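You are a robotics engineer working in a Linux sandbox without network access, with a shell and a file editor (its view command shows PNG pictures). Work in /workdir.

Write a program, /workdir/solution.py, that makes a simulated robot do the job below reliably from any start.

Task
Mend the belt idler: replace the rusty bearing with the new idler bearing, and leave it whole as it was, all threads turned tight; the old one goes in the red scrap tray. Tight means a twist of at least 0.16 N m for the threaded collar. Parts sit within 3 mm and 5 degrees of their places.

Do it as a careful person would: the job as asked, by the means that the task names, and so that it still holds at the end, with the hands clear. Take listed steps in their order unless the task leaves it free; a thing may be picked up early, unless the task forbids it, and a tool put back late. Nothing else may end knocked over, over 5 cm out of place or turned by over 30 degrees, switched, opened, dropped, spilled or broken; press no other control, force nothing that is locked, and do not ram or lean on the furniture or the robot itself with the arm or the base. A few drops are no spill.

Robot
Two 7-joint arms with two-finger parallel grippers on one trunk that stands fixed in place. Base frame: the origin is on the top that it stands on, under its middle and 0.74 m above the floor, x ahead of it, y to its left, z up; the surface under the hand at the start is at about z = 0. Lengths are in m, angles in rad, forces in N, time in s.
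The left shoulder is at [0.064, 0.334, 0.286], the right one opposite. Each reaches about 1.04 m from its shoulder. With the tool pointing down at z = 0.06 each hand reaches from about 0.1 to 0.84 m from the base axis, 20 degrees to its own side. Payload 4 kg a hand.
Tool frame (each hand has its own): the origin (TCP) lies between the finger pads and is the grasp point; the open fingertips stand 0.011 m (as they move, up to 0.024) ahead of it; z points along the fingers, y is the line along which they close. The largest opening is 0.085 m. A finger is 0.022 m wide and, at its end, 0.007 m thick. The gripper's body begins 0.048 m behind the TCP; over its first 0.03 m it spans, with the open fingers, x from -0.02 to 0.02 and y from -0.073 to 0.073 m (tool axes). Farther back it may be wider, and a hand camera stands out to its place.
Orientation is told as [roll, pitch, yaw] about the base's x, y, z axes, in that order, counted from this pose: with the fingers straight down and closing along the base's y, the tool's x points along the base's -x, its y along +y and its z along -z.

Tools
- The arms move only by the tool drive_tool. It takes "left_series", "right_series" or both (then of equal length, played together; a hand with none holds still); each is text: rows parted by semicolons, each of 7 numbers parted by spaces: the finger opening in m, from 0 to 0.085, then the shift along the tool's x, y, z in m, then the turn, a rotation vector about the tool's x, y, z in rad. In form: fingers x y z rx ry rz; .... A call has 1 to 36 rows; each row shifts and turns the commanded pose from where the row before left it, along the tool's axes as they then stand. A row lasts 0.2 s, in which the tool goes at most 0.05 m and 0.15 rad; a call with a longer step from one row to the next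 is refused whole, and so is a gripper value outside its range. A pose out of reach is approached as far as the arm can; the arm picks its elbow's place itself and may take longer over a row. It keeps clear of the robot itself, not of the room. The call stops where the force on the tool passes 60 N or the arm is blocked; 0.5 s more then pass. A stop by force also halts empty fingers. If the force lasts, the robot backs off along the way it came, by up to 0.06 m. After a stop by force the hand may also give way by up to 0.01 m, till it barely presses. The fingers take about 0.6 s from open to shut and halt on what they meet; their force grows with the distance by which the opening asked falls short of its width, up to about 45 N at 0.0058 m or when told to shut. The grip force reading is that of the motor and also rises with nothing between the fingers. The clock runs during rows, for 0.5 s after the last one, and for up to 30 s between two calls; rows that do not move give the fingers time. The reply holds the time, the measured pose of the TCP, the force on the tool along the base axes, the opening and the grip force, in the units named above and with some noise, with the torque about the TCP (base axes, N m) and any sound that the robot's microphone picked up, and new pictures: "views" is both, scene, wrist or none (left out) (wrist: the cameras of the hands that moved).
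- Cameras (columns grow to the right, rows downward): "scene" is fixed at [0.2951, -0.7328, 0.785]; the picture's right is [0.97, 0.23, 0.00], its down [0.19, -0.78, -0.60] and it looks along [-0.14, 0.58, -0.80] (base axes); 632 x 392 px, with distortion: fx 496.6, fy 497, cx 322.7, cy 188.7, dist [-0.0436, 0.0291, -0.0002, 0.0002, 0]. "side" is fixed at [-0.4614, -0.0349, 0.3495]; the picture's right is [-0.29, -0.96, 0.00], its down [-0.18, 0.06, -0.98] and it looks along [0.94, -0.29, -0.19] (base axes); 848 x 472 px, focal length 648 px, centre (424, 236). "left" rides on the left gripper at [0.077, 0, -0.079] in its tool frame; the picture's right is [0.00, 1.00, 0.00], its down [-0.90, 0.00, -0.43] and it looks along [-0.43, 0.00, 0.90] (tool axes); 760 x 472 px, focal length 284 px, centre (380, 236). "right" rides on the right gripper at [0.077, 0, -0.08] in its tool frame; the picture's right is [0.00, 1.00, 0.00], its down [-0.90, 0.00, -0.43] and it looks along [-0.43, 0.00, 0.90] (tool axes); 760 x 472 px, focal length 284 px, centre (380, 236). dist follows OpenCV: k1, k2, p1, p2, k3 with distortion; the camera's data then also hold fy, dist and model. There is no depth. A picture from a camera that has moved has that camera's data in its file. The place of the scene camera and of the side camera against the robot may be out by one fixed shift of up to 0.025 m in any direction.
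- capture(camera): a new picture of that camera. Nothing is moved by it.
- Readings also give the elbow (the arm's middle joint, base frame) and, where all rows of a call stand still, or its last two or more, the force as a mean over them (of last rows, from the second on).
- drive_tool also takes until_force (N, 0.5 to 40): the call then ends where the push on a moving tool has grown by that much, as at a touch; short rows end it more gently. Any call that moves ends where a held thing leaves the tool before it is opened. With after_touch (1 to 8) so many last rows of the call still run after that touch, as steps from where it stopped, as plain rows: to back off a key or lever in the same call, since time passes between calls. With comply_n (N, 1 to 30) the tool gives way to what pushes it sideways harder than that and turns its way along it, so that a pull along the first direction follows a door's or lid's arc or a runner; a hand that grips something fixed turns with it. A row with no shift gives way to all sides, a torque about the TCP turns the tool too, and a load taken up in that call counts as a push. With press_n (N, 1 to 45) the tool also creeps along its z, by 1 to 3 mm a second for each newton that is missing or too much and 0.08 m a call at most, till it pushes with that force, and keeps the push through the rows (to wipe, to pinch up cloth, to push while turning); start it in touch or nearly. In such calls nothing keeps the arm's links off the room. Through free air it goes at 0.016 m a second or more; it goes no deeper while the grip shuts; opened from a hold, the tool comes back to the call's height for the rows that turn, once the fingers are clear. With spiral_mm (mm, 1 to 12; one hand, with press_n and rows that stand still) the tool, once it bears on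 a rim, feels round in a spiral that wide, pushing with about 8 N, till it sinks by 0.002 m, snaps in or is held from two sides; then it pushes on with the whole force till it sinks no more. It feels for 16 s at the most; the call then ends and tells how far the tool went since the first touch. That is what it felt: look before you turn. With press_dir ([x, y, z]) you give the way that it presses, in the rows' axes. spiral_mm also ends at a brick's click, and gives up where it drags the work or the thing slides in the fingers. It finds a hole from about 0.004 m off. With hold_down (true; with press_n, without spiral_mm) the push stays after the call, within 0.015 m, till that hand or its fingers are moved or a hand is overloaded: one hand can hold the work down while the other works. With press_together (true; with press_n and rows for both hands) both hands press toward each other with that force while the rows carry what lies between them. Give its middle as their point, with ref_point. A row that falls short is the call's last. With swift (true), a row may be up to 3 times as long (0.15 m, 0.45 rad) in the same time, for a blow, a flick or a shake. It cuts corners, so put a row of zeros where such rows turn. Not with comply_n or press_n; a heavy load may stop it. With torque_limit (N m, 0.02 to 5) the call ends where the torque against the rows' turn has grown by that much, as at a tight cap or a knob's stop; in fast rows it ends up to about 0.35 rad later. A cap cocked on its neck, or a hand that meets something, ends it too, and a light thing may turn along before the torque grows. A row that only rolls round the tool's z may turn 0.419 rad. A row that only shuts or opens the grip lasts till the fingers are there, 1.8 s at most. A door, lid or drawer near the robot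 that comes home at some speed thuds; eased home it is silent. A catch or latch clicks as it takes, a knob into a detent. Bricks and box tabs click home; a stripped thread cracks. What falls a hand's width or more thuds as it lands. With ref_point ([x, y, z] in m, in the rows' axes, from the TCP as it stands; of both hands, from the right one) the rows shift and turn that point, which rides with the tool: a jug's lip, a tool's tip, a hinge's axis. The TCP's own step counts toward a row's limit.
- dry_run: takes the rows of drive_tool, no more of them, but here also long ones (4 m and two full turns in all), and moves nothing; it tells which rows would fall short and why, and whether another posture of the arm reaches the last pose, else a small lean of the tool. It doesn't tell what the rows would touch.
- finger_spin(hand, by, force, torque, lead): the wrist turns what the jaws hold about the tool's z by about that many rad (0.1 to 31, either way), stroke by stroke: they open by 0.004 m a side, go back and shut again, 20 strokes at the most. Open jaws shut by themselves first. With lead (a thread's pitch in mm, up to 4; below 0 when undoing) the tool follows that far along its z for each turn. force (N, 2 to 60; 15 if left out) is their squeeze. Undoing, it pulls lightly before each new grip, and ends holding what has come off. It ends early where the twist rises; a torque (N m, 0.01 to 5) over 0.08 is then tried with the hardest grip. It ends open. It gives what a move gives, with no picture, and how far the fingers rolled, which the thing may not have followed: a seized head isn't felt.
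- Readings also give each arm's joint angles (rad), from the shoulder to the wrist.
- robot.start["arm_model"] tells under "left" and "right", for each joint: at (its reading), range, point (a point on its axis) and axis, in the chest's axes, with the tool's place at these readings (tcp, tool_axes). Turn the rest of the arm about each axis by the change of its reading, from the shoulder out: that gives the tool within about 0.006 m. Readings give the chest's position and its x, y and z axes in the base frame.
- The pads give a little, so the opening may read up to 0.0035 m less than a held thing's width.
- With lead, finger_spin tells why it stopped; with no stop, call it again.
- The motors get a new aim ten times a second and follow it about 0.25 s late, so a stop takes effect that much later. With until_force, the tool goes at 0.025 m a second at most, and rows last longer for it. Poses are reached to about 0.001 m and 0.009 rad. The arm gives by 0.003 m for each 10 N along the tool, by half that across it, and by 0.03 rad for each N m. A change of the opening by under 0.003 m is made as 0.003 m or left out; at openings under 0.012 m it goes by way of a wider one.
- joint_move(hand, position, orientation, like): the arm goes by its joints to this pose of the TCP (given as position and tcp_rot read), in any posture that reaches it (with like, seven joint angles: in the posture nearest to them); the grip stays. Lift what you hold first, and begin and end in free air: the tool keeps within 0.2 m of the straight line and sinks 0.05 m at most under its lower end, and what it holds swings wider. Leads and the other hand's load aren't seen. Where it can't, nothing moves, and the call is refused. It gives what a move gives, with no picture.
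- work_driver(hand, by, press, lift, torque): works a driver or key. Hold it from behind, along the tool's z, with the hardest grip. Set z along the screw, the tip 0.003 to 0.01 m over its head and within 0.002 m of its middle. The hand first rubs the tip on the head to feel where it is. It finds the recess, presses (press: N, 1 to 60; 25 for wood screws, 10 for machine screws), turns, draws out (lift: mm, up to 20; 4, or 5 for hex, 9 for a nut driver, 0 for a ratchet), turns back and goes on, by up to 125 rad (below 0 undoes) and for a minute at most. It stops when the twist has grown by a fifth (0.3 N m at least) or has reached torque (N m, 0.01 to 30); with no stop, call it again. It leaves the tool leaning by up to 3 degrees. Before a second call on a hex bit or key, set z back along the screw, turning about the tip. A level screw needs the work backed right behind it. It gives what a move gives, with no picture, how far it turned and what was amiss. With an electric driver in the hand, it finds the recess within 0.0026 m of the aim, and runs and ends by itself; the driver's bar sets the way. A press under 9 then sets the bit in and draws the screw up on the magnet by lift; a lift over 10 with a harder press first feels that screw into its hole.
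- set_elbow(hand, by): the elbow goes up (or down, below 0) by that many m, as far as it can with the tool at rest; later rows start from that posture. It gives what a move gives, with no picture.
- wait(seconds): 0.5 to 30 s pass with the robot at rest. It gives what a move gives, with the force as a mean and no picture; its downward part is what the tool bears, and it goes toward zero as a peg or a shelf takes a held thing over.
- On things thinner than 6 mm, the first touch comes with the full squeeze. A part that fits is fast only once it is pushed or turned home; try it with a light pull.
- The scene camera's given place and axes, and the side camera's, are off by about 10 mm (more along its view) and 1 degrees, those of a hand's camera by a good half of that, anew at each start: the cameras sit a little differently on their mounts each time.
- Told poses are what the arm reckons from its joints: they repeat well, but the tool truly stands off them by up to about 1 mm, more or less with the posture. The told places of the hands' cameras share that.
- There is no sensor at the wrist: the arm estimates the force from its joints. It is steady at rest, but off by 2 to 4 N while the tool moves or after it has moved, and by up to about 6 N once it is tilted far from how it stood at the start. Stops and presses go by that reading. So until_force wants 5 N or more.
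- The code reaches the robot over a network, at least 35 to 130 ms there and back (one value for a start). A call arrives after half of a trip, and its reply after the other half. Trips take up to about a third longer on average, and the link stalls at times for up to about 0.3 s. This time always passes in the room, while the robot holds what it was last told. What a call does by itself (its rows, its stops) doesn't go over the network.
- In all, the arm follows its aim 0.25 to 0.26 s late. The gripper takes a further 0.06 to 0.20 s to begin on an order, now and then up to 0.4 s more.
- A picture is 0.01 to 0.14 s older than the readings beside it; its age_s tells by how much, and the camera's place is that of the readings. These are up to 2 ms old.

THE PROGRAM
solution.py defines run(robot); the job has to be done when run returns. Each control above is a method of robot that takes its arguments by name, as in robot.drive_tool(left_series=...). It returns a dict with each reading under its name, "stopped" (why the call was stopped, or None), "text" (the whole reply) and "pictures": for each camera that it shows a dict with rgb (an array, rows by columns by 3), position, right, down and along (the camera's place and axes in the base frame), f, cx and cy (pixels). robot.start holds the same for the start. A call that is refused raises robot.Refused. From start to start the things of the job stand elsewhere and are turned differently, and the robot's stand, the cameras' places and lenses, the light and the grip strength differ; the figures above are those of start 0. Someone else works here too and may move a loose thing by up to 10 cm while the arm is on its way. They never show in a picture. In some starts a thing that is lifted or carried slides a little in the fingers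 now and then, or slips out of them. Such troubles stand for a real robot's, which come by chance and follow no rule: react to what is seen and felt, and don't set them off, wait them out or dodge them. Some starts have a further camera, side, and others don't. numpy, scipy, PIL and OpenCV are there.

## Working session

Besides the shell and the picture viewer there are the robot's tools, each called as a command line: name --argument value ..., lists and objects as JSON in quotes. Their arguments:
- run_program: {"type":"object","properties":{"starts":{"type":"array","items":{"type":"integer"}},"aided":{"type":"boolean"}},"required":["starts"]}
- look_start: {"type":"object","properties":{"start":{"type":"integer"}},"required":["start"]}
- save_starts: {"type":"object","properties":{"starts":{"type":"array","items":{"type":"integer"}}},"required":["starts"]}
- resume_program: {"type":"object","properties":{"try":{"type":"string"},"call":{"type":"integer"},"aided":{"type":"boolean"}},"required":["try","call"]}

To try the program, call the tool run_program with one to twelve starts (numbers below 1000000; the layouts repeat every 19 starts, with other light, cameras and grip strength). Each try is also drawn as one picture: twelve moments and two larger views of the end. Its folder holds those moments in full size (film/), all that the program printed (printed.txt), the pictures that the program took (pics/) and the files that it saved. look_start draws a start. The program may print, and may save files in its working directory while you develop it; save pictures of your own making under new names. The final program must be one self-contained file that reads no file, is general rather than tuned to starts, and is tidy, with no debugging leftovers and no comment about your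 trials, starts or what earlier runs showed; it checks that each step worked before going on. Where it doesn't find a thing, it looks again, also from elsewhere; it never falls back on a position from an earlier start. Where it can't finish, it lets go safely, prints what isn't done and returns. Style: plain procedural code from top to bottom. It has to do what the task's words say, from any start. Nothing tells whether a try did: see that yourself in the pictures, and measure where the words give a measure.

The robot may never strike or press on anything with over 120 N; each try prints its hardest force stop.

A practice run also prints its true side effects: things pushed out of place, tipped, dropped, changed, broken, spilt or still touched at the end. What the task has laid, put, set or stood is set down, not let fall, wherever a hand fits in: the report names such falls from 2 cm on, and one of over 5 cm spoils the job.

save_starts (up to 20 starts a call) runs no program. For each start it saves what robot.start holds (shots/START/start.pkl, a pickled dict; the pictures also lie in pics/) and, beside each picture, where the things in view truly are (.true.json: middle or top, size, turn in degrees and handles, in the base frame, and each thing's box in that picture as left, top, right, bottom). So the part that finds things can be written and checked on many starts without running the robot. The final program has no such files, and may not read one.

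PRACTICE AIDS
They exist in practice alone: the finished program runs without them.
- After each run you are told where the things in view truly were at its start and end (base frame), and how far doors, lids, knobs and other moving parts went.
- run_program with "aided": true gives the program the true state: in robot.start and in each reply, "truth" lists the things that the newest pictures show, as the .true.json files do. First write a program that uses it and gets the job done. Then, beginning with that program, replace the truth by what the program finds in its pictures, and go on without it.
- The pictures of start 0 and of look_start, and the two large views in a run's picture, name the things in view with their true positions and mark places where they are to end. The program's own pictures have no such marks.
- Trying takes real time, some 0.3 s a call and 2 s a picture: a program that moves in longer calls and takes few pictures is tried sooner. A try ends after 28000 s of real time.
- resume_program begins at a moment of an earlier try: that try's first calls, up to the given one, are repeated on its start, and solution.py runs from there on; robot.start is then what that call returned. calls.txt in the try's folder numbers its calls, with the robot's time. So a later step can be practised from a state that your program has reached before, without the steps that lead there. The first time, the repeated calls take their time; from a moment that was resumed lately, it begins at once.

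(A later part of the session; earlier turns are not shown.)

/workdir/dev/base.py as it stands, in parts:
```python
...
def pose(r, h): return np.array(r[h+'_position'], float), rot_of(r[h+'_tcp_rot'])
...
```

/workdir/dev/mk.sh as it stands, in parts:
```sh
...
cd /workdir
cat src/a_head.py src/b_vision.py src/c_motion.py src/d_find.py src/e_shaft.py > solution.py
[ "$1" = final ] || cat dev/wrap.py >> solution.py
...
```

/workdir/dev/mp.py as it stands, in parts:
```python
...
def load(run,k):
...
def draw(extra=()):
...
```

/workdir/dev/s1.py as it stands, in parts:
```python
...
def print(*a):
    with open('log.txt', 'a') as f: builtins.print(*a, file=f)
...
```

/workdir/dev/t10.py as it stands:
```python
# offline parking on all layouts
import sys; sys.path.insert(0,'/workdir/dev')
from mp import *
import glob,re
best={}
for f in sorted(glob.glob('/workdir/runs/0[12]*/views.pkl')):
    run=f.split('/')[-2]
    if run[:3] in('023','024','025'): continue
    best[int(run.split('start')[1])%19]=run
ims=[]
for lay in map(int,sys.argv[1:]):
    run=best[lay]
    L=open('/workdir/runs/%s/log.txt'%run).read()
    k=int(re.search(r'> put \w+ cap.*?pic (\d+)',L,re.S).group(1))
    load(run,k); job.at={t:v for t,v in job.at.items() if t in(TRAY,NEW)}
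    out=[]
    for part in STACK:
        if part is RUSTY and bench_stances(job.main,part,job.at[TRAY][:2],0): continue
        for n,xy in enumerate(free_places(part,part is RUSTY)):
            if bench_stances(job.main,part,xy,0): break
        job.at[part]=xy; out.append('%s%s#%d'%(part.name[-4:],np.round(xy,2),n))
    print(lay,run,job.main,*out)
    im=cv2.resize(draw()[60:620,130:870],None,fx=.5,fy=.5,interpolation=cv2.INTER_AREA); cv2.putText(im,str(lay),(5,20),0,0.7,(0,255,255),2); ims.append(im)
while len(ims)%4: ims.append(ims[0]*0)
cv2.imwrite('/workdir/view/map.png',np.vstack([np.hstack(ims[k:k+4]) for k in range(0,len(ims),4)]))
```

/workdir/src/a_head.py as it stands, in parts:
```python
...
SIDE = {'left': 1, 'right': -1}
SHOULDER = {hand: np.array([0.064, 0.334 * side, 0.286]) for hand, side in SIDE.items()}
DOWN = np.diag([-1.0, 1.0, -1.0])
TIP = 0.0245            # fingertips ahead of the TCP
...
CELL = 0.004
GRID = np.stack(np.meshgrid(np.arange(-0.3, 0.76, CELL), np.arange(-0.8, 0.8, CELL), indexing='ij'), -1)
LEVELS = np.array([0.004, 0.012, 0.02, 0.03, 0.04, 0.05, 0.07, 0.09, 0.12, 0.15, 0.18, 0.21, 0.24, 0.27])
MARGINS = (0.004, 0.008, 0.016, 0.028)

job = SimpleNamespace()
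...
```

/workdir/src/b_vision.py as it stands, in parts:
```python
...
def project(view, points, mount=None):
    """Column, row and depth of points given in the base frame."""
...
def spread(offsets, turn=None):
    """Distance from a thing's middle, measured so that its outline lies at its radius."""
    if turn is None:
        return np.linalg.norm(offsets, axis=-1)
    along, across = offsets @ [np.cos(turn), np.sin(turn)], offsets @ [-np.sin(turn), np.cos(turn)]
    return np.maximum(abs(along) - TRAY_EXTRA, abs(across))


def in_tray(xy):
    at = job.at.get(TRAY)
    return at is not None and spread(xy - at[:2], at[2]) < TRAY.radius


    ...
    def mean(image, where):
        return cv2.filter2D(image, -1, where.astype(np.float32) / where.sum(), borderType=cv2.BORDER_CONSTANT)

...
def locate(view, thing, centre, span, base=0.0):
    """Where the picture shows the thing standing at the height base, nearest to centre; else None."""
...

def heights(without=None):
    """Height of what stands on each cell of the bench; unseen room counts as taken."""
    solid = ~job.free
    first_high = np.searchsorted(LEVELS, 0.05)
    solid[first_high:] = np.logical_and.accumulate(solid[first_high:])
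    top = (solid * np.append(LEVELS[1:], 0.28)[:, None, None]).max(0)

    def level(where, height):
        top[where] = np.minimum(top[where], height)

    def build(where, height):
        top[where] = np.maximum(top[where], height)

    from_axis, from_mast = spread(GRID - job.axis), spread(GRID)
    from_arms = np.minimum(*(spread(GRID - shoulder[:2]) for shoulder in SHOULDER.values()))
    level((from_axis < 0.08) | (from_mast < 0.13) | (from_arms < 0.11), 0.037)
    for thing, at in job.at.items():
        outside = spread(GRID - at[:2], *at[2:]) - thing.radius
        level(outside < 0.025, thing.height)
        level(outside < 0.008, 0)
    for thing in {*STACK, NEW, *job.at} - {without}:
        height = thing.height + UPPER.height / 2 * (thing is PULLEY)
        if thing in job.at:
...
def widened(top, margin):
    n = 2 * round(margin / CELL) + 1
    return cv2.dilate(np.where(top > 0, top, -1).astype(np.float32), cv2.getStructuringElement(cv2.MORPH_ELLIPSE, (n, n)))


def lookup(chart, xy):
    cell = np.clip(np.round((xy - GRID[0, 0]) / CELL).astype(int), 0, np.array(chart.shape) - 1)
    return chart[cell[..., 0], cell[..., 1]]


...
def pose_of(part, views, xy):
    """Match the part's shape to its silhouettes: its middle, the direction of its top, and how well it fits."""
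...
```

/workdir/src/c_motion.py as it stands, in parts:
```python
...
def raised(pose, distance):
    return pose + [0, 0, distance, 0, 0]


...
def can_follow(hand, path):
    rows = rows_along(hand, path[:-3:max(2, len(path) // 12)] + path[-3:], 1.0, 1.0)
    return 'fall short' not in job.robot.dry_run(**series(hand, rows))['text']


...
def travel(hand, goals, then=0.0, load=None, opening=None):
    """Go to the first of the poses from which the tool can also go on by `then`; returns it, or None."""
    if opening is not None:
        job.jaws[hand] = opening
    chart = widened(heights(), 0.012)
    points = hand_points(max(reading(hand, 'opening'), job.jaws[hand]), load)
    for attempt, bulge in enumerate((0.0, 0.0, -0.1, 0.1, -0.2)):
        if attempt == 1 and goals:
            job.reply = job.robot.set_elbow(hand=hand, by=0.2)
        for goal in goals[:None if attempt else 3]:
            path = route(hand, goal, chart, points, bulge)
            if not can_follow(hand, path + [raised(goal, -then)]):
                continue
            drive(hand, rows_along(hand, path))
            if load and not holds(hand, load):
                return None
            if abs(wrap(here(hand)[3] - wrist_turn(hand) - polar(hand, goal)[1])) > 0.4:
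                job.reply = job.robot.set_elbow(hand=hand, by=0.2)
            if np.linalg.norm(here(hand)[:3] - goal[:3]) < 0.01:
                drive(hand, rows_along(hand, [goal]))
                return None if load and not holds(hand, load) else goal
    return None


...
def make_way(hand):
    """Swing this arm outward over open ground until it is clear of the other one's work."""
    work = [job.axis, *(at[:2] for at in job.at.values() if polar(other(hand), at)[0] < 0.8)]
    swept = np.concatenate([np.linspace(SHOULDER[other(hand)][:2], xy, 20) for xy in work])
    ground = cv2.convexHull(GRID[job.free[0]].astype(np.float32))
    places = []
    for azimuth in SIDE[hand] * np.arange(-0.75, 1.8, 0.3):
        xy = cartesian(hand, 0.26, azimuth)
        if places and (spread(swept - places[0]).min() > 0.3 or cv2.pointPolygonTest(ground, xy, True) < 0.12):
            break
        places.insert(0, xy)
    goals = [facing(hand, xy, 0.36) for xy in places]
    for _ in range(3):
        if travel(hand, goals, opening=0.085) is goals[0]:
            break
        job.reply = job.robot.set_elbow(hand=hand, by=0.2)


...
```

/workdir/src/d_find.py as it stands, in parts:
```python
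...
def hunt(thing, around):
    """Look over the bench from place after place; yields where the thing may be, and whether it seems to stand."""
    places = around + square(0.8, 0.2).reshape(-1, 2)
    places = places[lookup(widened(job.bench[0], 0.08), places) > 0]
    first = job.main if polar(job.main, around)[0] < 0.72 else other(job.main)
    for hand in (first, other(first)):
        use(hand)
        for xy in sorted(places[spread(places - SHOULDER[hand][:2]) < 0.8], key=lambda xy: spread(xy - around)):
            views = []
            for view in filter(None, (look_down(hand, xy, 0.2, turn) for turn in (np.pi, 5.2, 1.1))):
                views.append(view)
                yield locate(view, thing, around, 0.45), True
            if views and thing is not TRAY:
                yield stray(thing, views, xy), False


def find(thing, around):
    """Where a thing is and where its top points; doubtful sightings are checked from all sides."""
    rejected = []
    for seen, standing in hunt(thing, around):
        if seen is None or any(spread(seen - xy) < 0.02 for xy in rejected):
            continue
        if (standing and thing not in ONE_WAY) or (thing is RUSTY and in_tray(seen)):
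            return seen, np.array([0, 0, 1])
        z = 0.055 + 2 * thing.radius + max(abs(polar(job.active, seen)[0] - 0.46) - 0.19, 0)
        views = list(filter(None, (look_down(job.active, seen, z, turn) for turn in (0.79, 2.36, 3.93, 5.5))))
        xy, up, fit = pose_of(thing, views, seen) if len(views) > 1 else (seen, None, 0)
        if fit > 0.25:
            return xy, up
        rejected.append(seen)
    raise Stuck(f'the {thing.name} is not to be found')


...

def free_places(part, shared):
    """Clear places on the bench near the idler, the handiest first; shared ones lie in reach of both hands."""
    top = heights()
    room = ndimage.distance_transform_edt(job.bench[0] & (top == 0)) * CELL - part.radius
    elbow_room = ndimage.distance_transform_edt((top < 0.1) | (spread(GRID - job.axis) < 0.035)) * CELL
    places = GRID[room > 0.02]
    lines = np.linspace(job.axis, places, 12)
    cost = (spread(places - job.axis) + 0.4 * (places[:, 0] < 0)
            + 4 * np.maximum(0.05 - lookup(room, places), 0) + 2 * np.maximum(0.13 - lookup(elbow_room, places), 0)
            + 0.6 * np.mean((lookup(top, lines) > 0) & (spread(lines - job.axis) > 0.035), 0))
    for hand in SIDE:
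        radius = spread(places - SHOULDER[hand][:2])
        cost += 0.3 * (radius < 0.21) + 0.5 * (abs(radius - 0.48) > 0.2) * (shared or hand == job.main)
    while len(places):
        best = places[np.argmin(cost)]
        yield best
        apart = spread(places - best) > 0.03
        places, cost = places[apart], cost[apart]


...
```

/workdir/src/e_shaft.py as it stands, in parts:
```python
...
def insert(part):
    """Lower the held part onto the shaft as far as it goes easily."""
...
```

View /workdir/view/map.png

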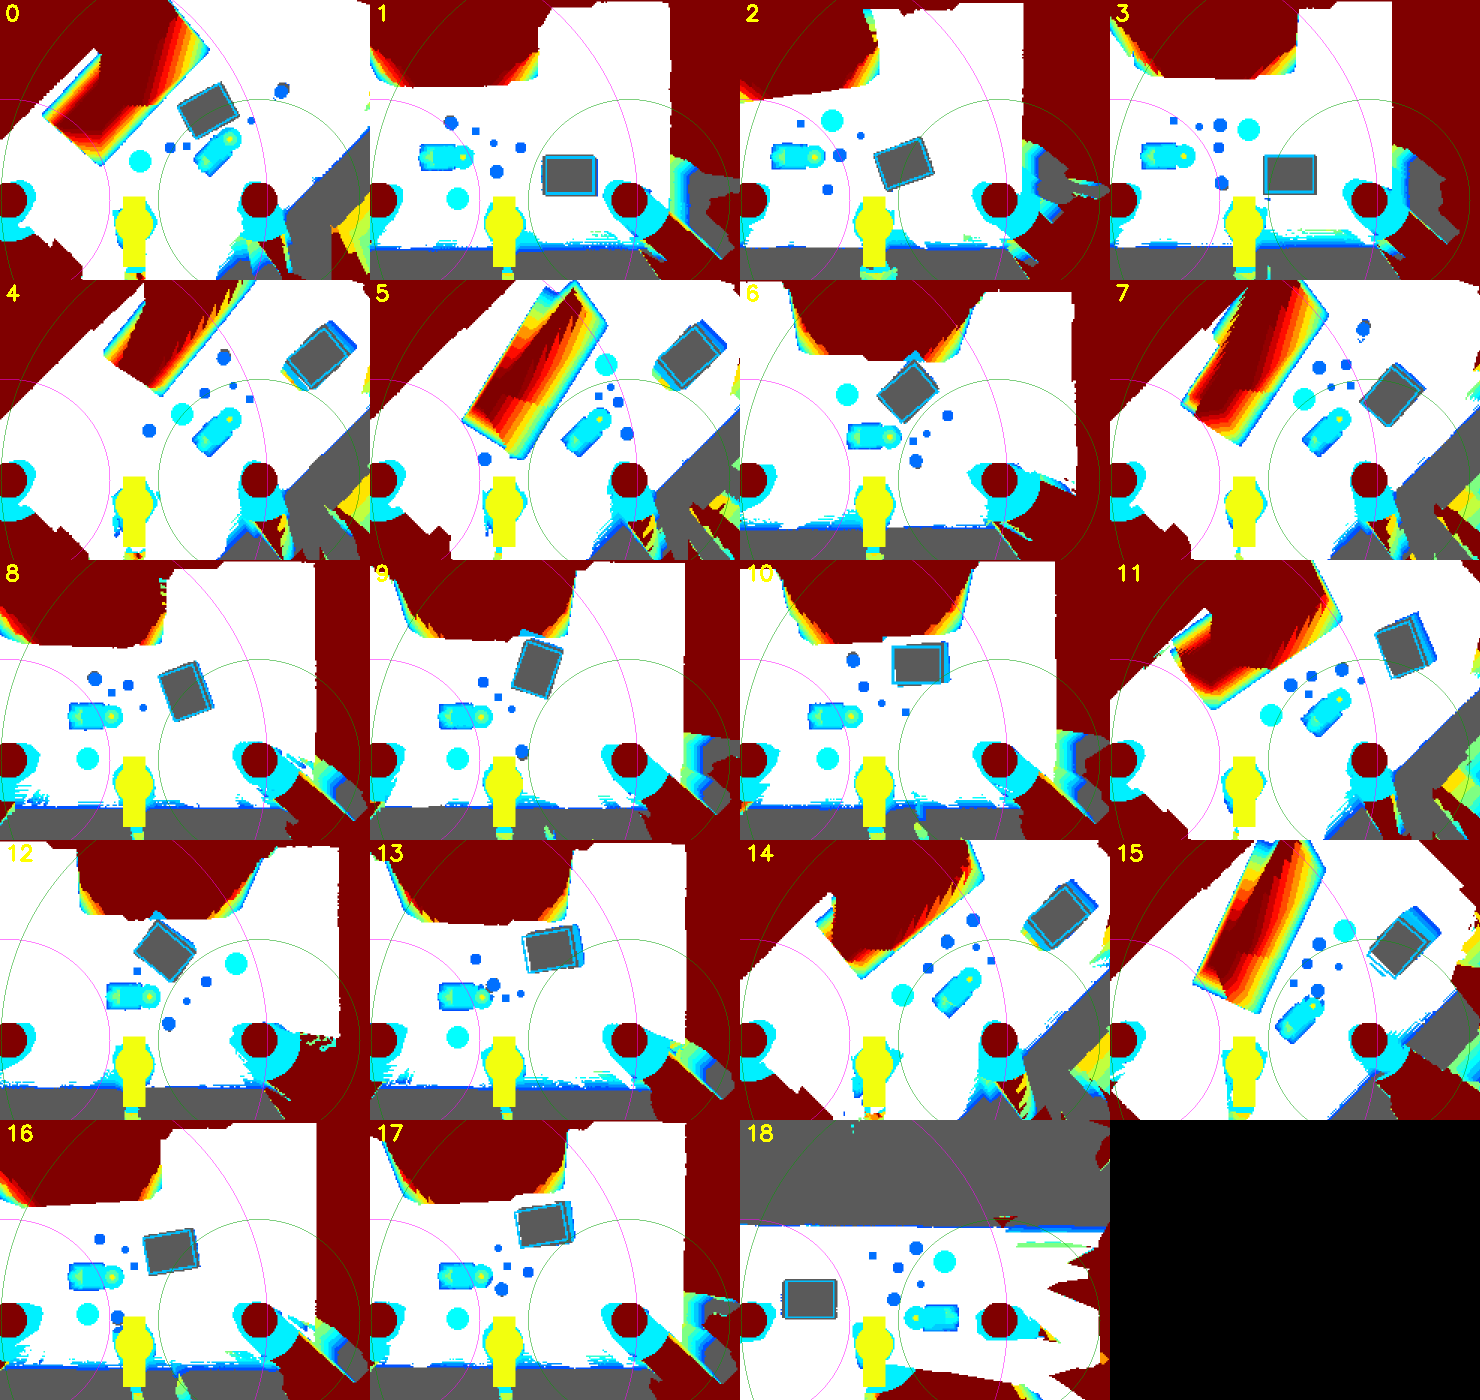

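```bash
cd /workdir; python3 - <<'E'
p='src/d_find.py'; s=open(p).read()
s=s.replace("""    cost = (spread(places - job.axis) + 0.4 * (places[:, 0] < 0)
            + 4 * np.maximum(0.05 - lookup(room, places), 0) + 2 * np.maximum(0.13 - lookup(elbow_room, places), 0)
""","""    cost = (0.7 * spread(places - job.axis) + 3 * np.maximum(0.14 - places[:, 0], 0)
            + 4 * np.maximum(0.06 - lookup(room, places), 0) + 2 * np.maximum(0.13 - lookup(elbow_room, places), 0)
""")
open(p,'w').write(s)
E
python3 dev/t10.py 0 1 2 3 4 5 6 7 8 9 10 11 12 13 14 15 16 17 18 | cut -c1-140 > view/t10.txt; awk '/> mount new/{f=1} /> mount spacer/{f=0} f' runs/026_start5/log.txt | grep "dry:\|> hover\|< hover\|> make_way\|> calib" | sed -E 's/^ *//; s/#[0-9]+ dry: (left|right) hand would fall short: row [0-9, ]+\(row [0-9]+: //; s/; short by.*//; s/\(1 is.*//' | cut -c1-70 | uniq -c | head -60; grep -A6 "> make_way" runs/026_start5/log.txt | head -24 | cut -c1-150
```

```text
      1 > hover left new [0.1885 -0.3267] 0.0000
     27 the arm would meet the other arm
      8 the arm would meet the robot's body
      1 < hover None 
      1 > hover left new [0.1885 -0.3267] 0.2000
      8 the arm would meet the other arm
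      2 the arm would meet the robot's body
      1 < hover None 
      1 > hover left new [0.1885 -0.3267] -0.2000
     12 the arm would meet the other arm
      3 the arm would meet the robot's body
      1 < hover None 
      1 > hover left new [0.1885 -0.3267] 0.3500
      4 the arm would meet the other arm
      1 the arm would meet the robot's body
      1 < hover None 
      1 > hover left new [0.1885 -0.3267] -0.3500
      4 the arm would meet the other arm
      1 the arm would meet the robot's body
      1 < hover None 
      1 > make_way left
      1 > calibrate right new [0.1885 -0.3267] 0.0000
      1 > make_way right
      1 > hover left new [0.1885 -0.3267] 0.5000
      1 < hover [0.1957 -0.3236 0.0292 0.4071 0.5000] 
      1 > hover left new [-0.0920 -0.1920] 0.5000 new
     35 the arm would meet the other arm
      1 joint 4 at its end 
      2 the arm would meet the other arm
      1 joint 4 at its end 
      5 the arm would meet the robot's body
      1 < hover [-0.0856 -0.1876 0.0292 0.6075 0.5000] 
      1 > hover left new [-0.0920 -0.1920] 0.0000
      1 < hover [-0.0920 -0.1920 0.0262 1.2825 0.0000] 
     58 the arm would meet the other arm
      1 > hover left new [-0.0169 -0.1549] 0.0000
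      1 < hover [-0.0169 -0.1549 0.0262 1.4069 0.0000] 
     28 the arm would meet the other arm
> make_way right
  #18 r t28 192.1 -559.1 358.5 y2.09 l0.00 w3.0 F 2 0 0 T0.04 o85.2/0    
  #19 r t28 193.4 -559.8 359.6 y2.09 l-0.00 w3.0 F 1 1 0 T0.00 o85.2/0    
< make_way None 
> calibrate left cap [0.2280 -0.2530] 0.1030
  #21 l t32 226.7 -253.1 297.3 y1.84 l-0.00 w3.2 F -1 0 -1 T-0.05 o85.2/0    
  #22 l t33 228.2 -253.0 298.7 y1.85 l0.00 w3.2 F -1 0 -1 T-0.03 o85.2/0    
--
> make_way right
  #49 r t63 43.4 -593.6 360.8 y1.49 l0.00 w2.8 F 1 0 -1 T0.00 o85.2/0    
  #50 r t64 44.5 -592.7 359.9 y1.49 l0.00 w2.8 F 1 -0 0 T-0.06 o85.2/0    
< make_way None 
> remove cap
  > probe cap
    > over_shaft cap 0.0000
--
      > make_way left
        #287 l t361 253.5 157.4 360.1 y2.40 l0.00 w3.1 F -1 -0 0 T-0.11 o85.2/0    
        #288 l t362 255.1 156.5 360.1 y2.39 l-0.00 w3.1 F -1 -0 0 T-0.03 o85.2/0    
      < make_way None 
      > calibrate right new [0.1885 -0.3267] 0.0000
        #290 r t366 332.8 -317.8 195.4 y-3.08 l0.00 w3.2 F 0 -1 -1 T0.03 o85.2/0    
        #291 r t367 334.1 -318.5 197.0 y-3.08 l0.00 w3.2 F -1 -1 -1 T0.04 o85.2/0    
--
```

View /workdir/view/map.png

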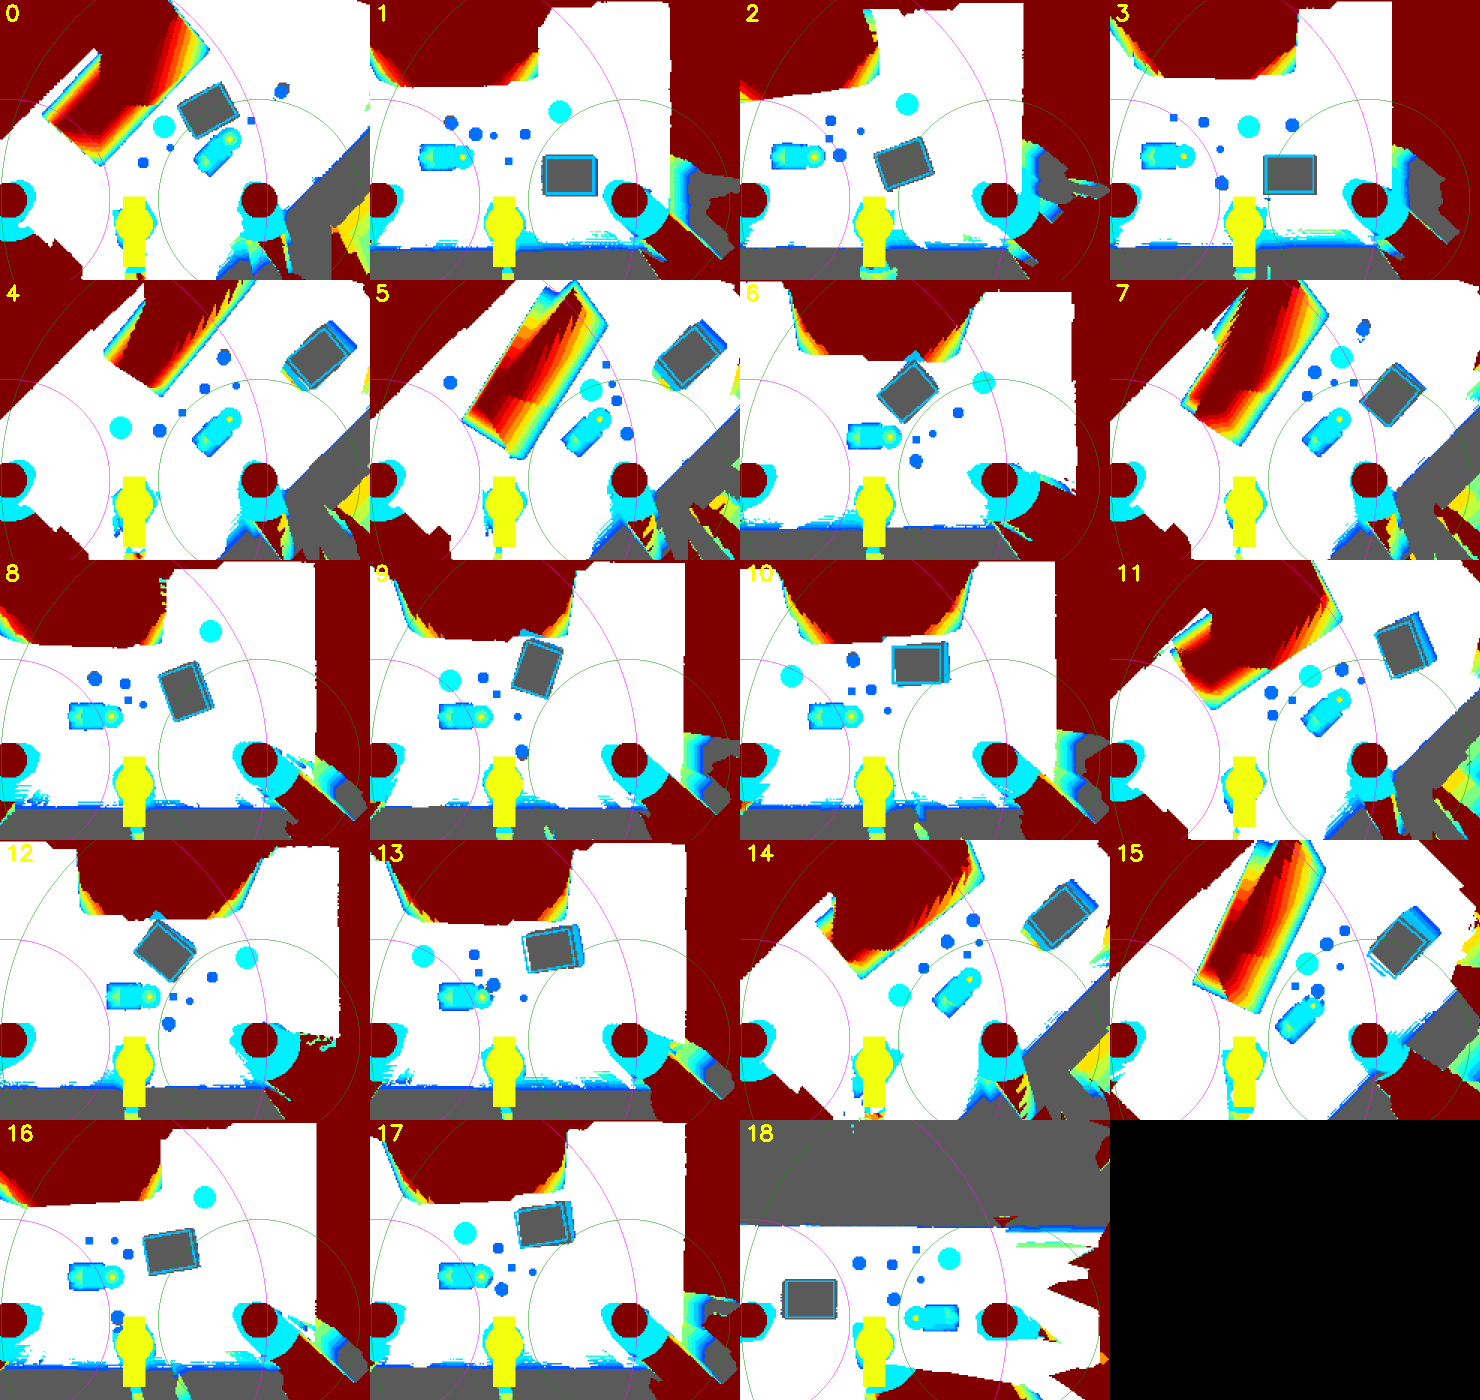

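```bash
cd /workdir; python3 - <<'E'
p='src/d_find.py'; s=open(p).read()
old=s[s.index('def free_places'):s.index('    for hand in SIDE:\n        radius = spread(places')]
new='''def free_places(part, shared):
    """Clear places on the bench near the idler, the handiest first; shared ones lie in reach of both hands."""
    top = heights()
    away = spread(GRID - job.axis)
    room = ndimage.distance_transform_edt(job.bench[0] & (top == 0)) * CELL
    elbow_room = ndimage.distance_transform_edt((top < 0.1) | (away < 0.035)) * CELL
    chart = (away + 2 * np.maximum(0.14 - GRID[..., 0], 0)
             + 4 * np.maximum(0.07 - room, 0) + 2 * np.maximum(0.13 - elbow_room, 0))
    places = GRID[room > part.radius + 0.02]
    passed = lookup(top * (away > 0.035), np.linspace(job.axis, places, 12))
    cost = lookup(chart, places) + 0.6 * np.mean(passed > 0, 0) + 2 * passed.max(0)
'''
s=s.replace(old,new); open(p,'w').write(s)
E
python3 dev/t10.py 0 1 2 3 4 5 6 7 8 9 10 11 12 13 14 15 16 17 18 | cut -c1-140 > view/t10.txt; grep "^5 " view/t10.txt; python3 - <<'E'
import cv2
im=cv2.imread('/workdir/view/map.png'); cv2.imwrite('/workdir/view/map.png',cv2.resize(im,None,fx=.75,fy=.75,interpolation=cv2.INTER_AREA))
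E
```

```text
5 026_start5 left  cap[ 0.32 -0.29]#0 llar[ 0.28 -0.31]#0 lley[ 0.3  -0.23]#0 acer[ 0.37 -0.27]#1 ring[-0.11 -0.11]#34
```

View /workdir/view/map.png

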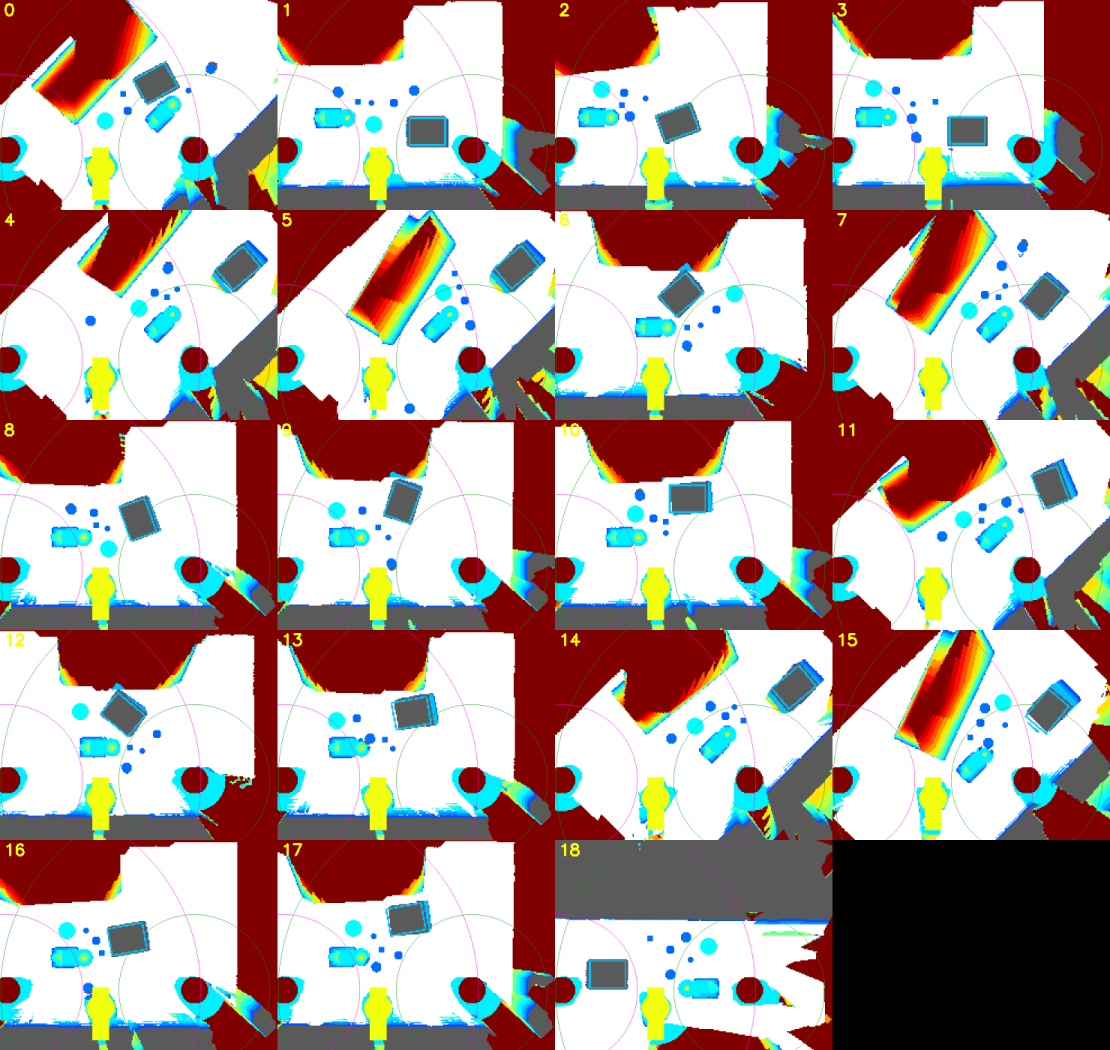

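```bash
cd /workdir; python3 - <<'E'
p='src/d_find.py'; s=open(p).read()
s=s.replace("chart = (away + 2 * np.maximum(0.14 - GRID[..., 0], 0)\n","chart = (away + 20 * np.maximum(0.14 - GRID[..., 0], 0) ** 2\n")
open(p,'w').write(s)
E
python3 dev/t10.py 5 9 16 18; cat > dev/t11.py <<'E'
import sys; sys.path.insert(0,'/workdir/dev')
from mp import *
load('026_start51',80)
print('bench at false find',lookup(job.bench[0],np.array([.502,-.538])))
ims=[]
for i in (23,24,25,26,27):
    v=job.views[i]; im=np.clip(v.rgb[...,::-1]*1.8,0,255).astype(np.uint8).copy()
    P=np.array([[.075,.03,.105],[.075,-.03,.105],[-.115,-.03,.105],[-.115,.03,.105]])
    u,w,_=project(v,P); cv2.polylines(im,[np.int32(np.stack([u,w],1))],True,(0,255,255),1)
    a=np.linspace(0,6.28,40); u,w,_=project(v,np.stack([.05*np.cos(a),.05*np.sin(a),0*a],1)); cv2.polylines(im,[np.int32(np.stack([u,w],1))],True,(255,0,255),1)
    ims.append(im)
ims.append(cv2.resize(draw([(np.array([.502,-.538]),(0,0,0))]),(760,472)))
cv2.imwrite('/workdir/view/vw.png',np.vstack([np.hstack(ims[k:k+2]) for k in (0,2,4)]))
E
python3 dev/t11.py
```

```text
5 026_start5 left  cap[ 0.32 -0.29]#0 llar[ 0.28 -0.31]#0 lley[ 0.3  -0.23]#0 acer[ 0.37 -0.27]#1 ring[ 0.1  -0.12]#39
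9 022_start47 right  cap[ 0.18 -0.04]#0 llar[0.28 0.06]#0 lley[0.28 0.15]#0 acer[0.22 0.  ]#0
16 022_start16 right  cap[0.28 0.05]#0 llar[0.24 0.02]#0 lley[0.28 0.12]#0 acer[ 0.2 -0. ]#0
18 026_start18 left  cap[ 0.17 -0.12]#0 llar[ 0.21 -0.05]#0 lley[ 0.22 -0.19]#0 acer[0.25 0.02]#0 ring[ 0.25 -0.11]#0
bench at false find True
```

View /workdir/view/vw.png

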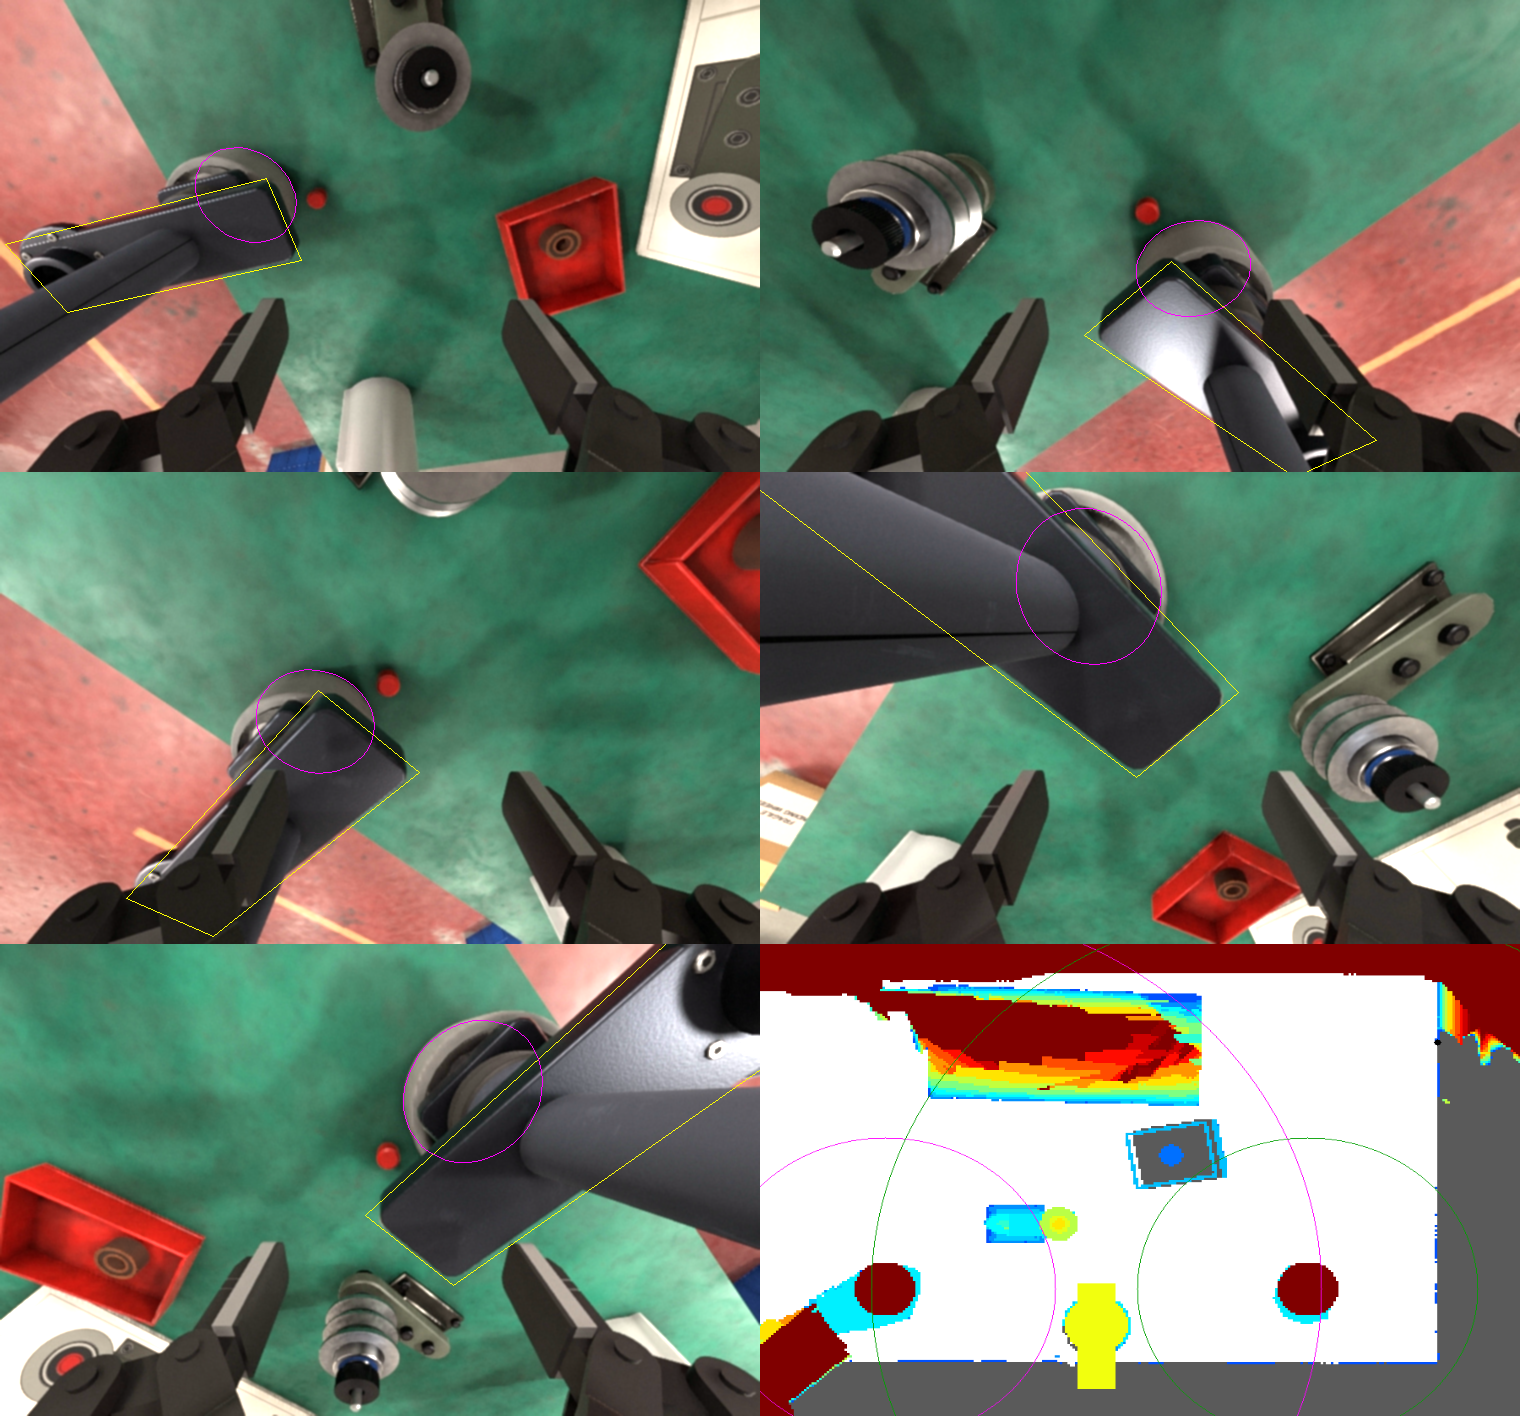

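```bash
cd /workdir; python3 - <<'E'
p='src/b_vision.py'; s=open(p).read()
old="""    from_axis, from_mast = spread(GRID - job.axis), spread(GRID)
"""
new="""    if job.mount:
        build((top > LEVELS[-1]) & (open_ground() == 0), WALL)
    from_axis, from_mast = spread(GRID - job.axis), spread(GRID)
"""
assert old in s; s=s.replace(old,new)
old='''def heights(without=None):
    """Height of what stands on each cell of the bench; unseen room counts as taken."""
'''
new='''def open_ground():
    """How far each cell lies within the outline of the bench and floor that have been seen."""
    outline = cv2.convexHull(cv2.findNonZero(job.free[0].astype(np.uint8)))
    inside = cv2.fillConvexPoly(np.zeros(GRID.shape[:2], np.uint8), outline, 1)
    return cv2.distanceTransform(inside, cv2.DIST_L2, 3) * CELL


def heights(without=None):
    """Height of what stands on each cell of the bench; unseen room counts as taken."""
'''
assert old in s; s=s.replace(old,new)
s=s.replace("\n\n\n\n# ---","\n\n\n# ---")
open(p,'w').write(s)

p='src/a_head.py'; s=open(p).read()
s=s.replace("MARGINS = (0.004","WALL = 1.0              # height assumed beyond the ground that has been seen\nMARGINS = (0.004")
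s=s.replace("DOWN = np.diag","UP = np.array([0, 0, 1])\nDOWN = np.diag")
open(p,'w').write(s)

p='src/c_motion.py'; s=open(p).read()
s=s.replace("    ground = cv2.convexHull(GRID[job.free[0]].astype(np.float32))\n","")
s=s.replace("cv2.pointPolygonTest(ground, xy, True) < 0.12","lookup(open_ground(), xy) < 0.12")
old="""            if not can_follow(hand, path + [raised(goal, -then)]):
"""
new="""            if max(pose[2] for pose in path) > WALL / 2 or not can_follow(hand, path + [raised(goal, -then)]):
"""
assert old in s; s=s.replace(old,new)
open(p,'w').write(s)

p='src/d_find.py'; s=open(p).read()
s=s.replace("""    places = places[lookup(widened(job.bench[0], 0.08), places) > 0]
""","""    places = places[(lookup(widened(job.bench[0], 0.04), places) > 0) & (lookup(open_ground(), places) > 0.06)]
""")
s=s.replace("return seen, np.array([0, 0, 1])","return seen, UP")
old=s[s.index("        xy, up, fit = pose_of(thing"):s.index("        rejected.append(seen)")]
new="""        if len(views) > 1:
            xy, up, fit = pose_of(thing, views, seen)
            plain = up[2] and sum(locate(view, thing, xy, 0.01) is not None for view in views) > 1
            if plain or (fit > 0.25 and (standing or in_tray(xy) or lookup(job.bench[0], xy))):
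                return xy, up
"""
s=s.replace(old,new)
open(p,'w').write(s)
E
grep -n "\[0, 0, 1\]\|\[0, 0, -1" src/*.py
```

```text
src/a_head.py:37:UP = np.array([0, 0, 1])
src/b_vision.py:289:    across = np.cross(up, [0, 1, 0] if up[2] else [0, 0, 1])
src/b_vision.py:296:    points = [*xy, CAP.height] + np.multiply.outer([0.001, 0.006], rim([0, 0, 1]))
src/b_vision.py:308:    for up in np.array([[0, 0, 1], [0, 0, -1], *rim([0, 0, 1])]):
src/b_vision.py:322:        up = np.array([0, 0, -1 if part is CAP and is_hollow(views, middle[:2]) else 1])
```

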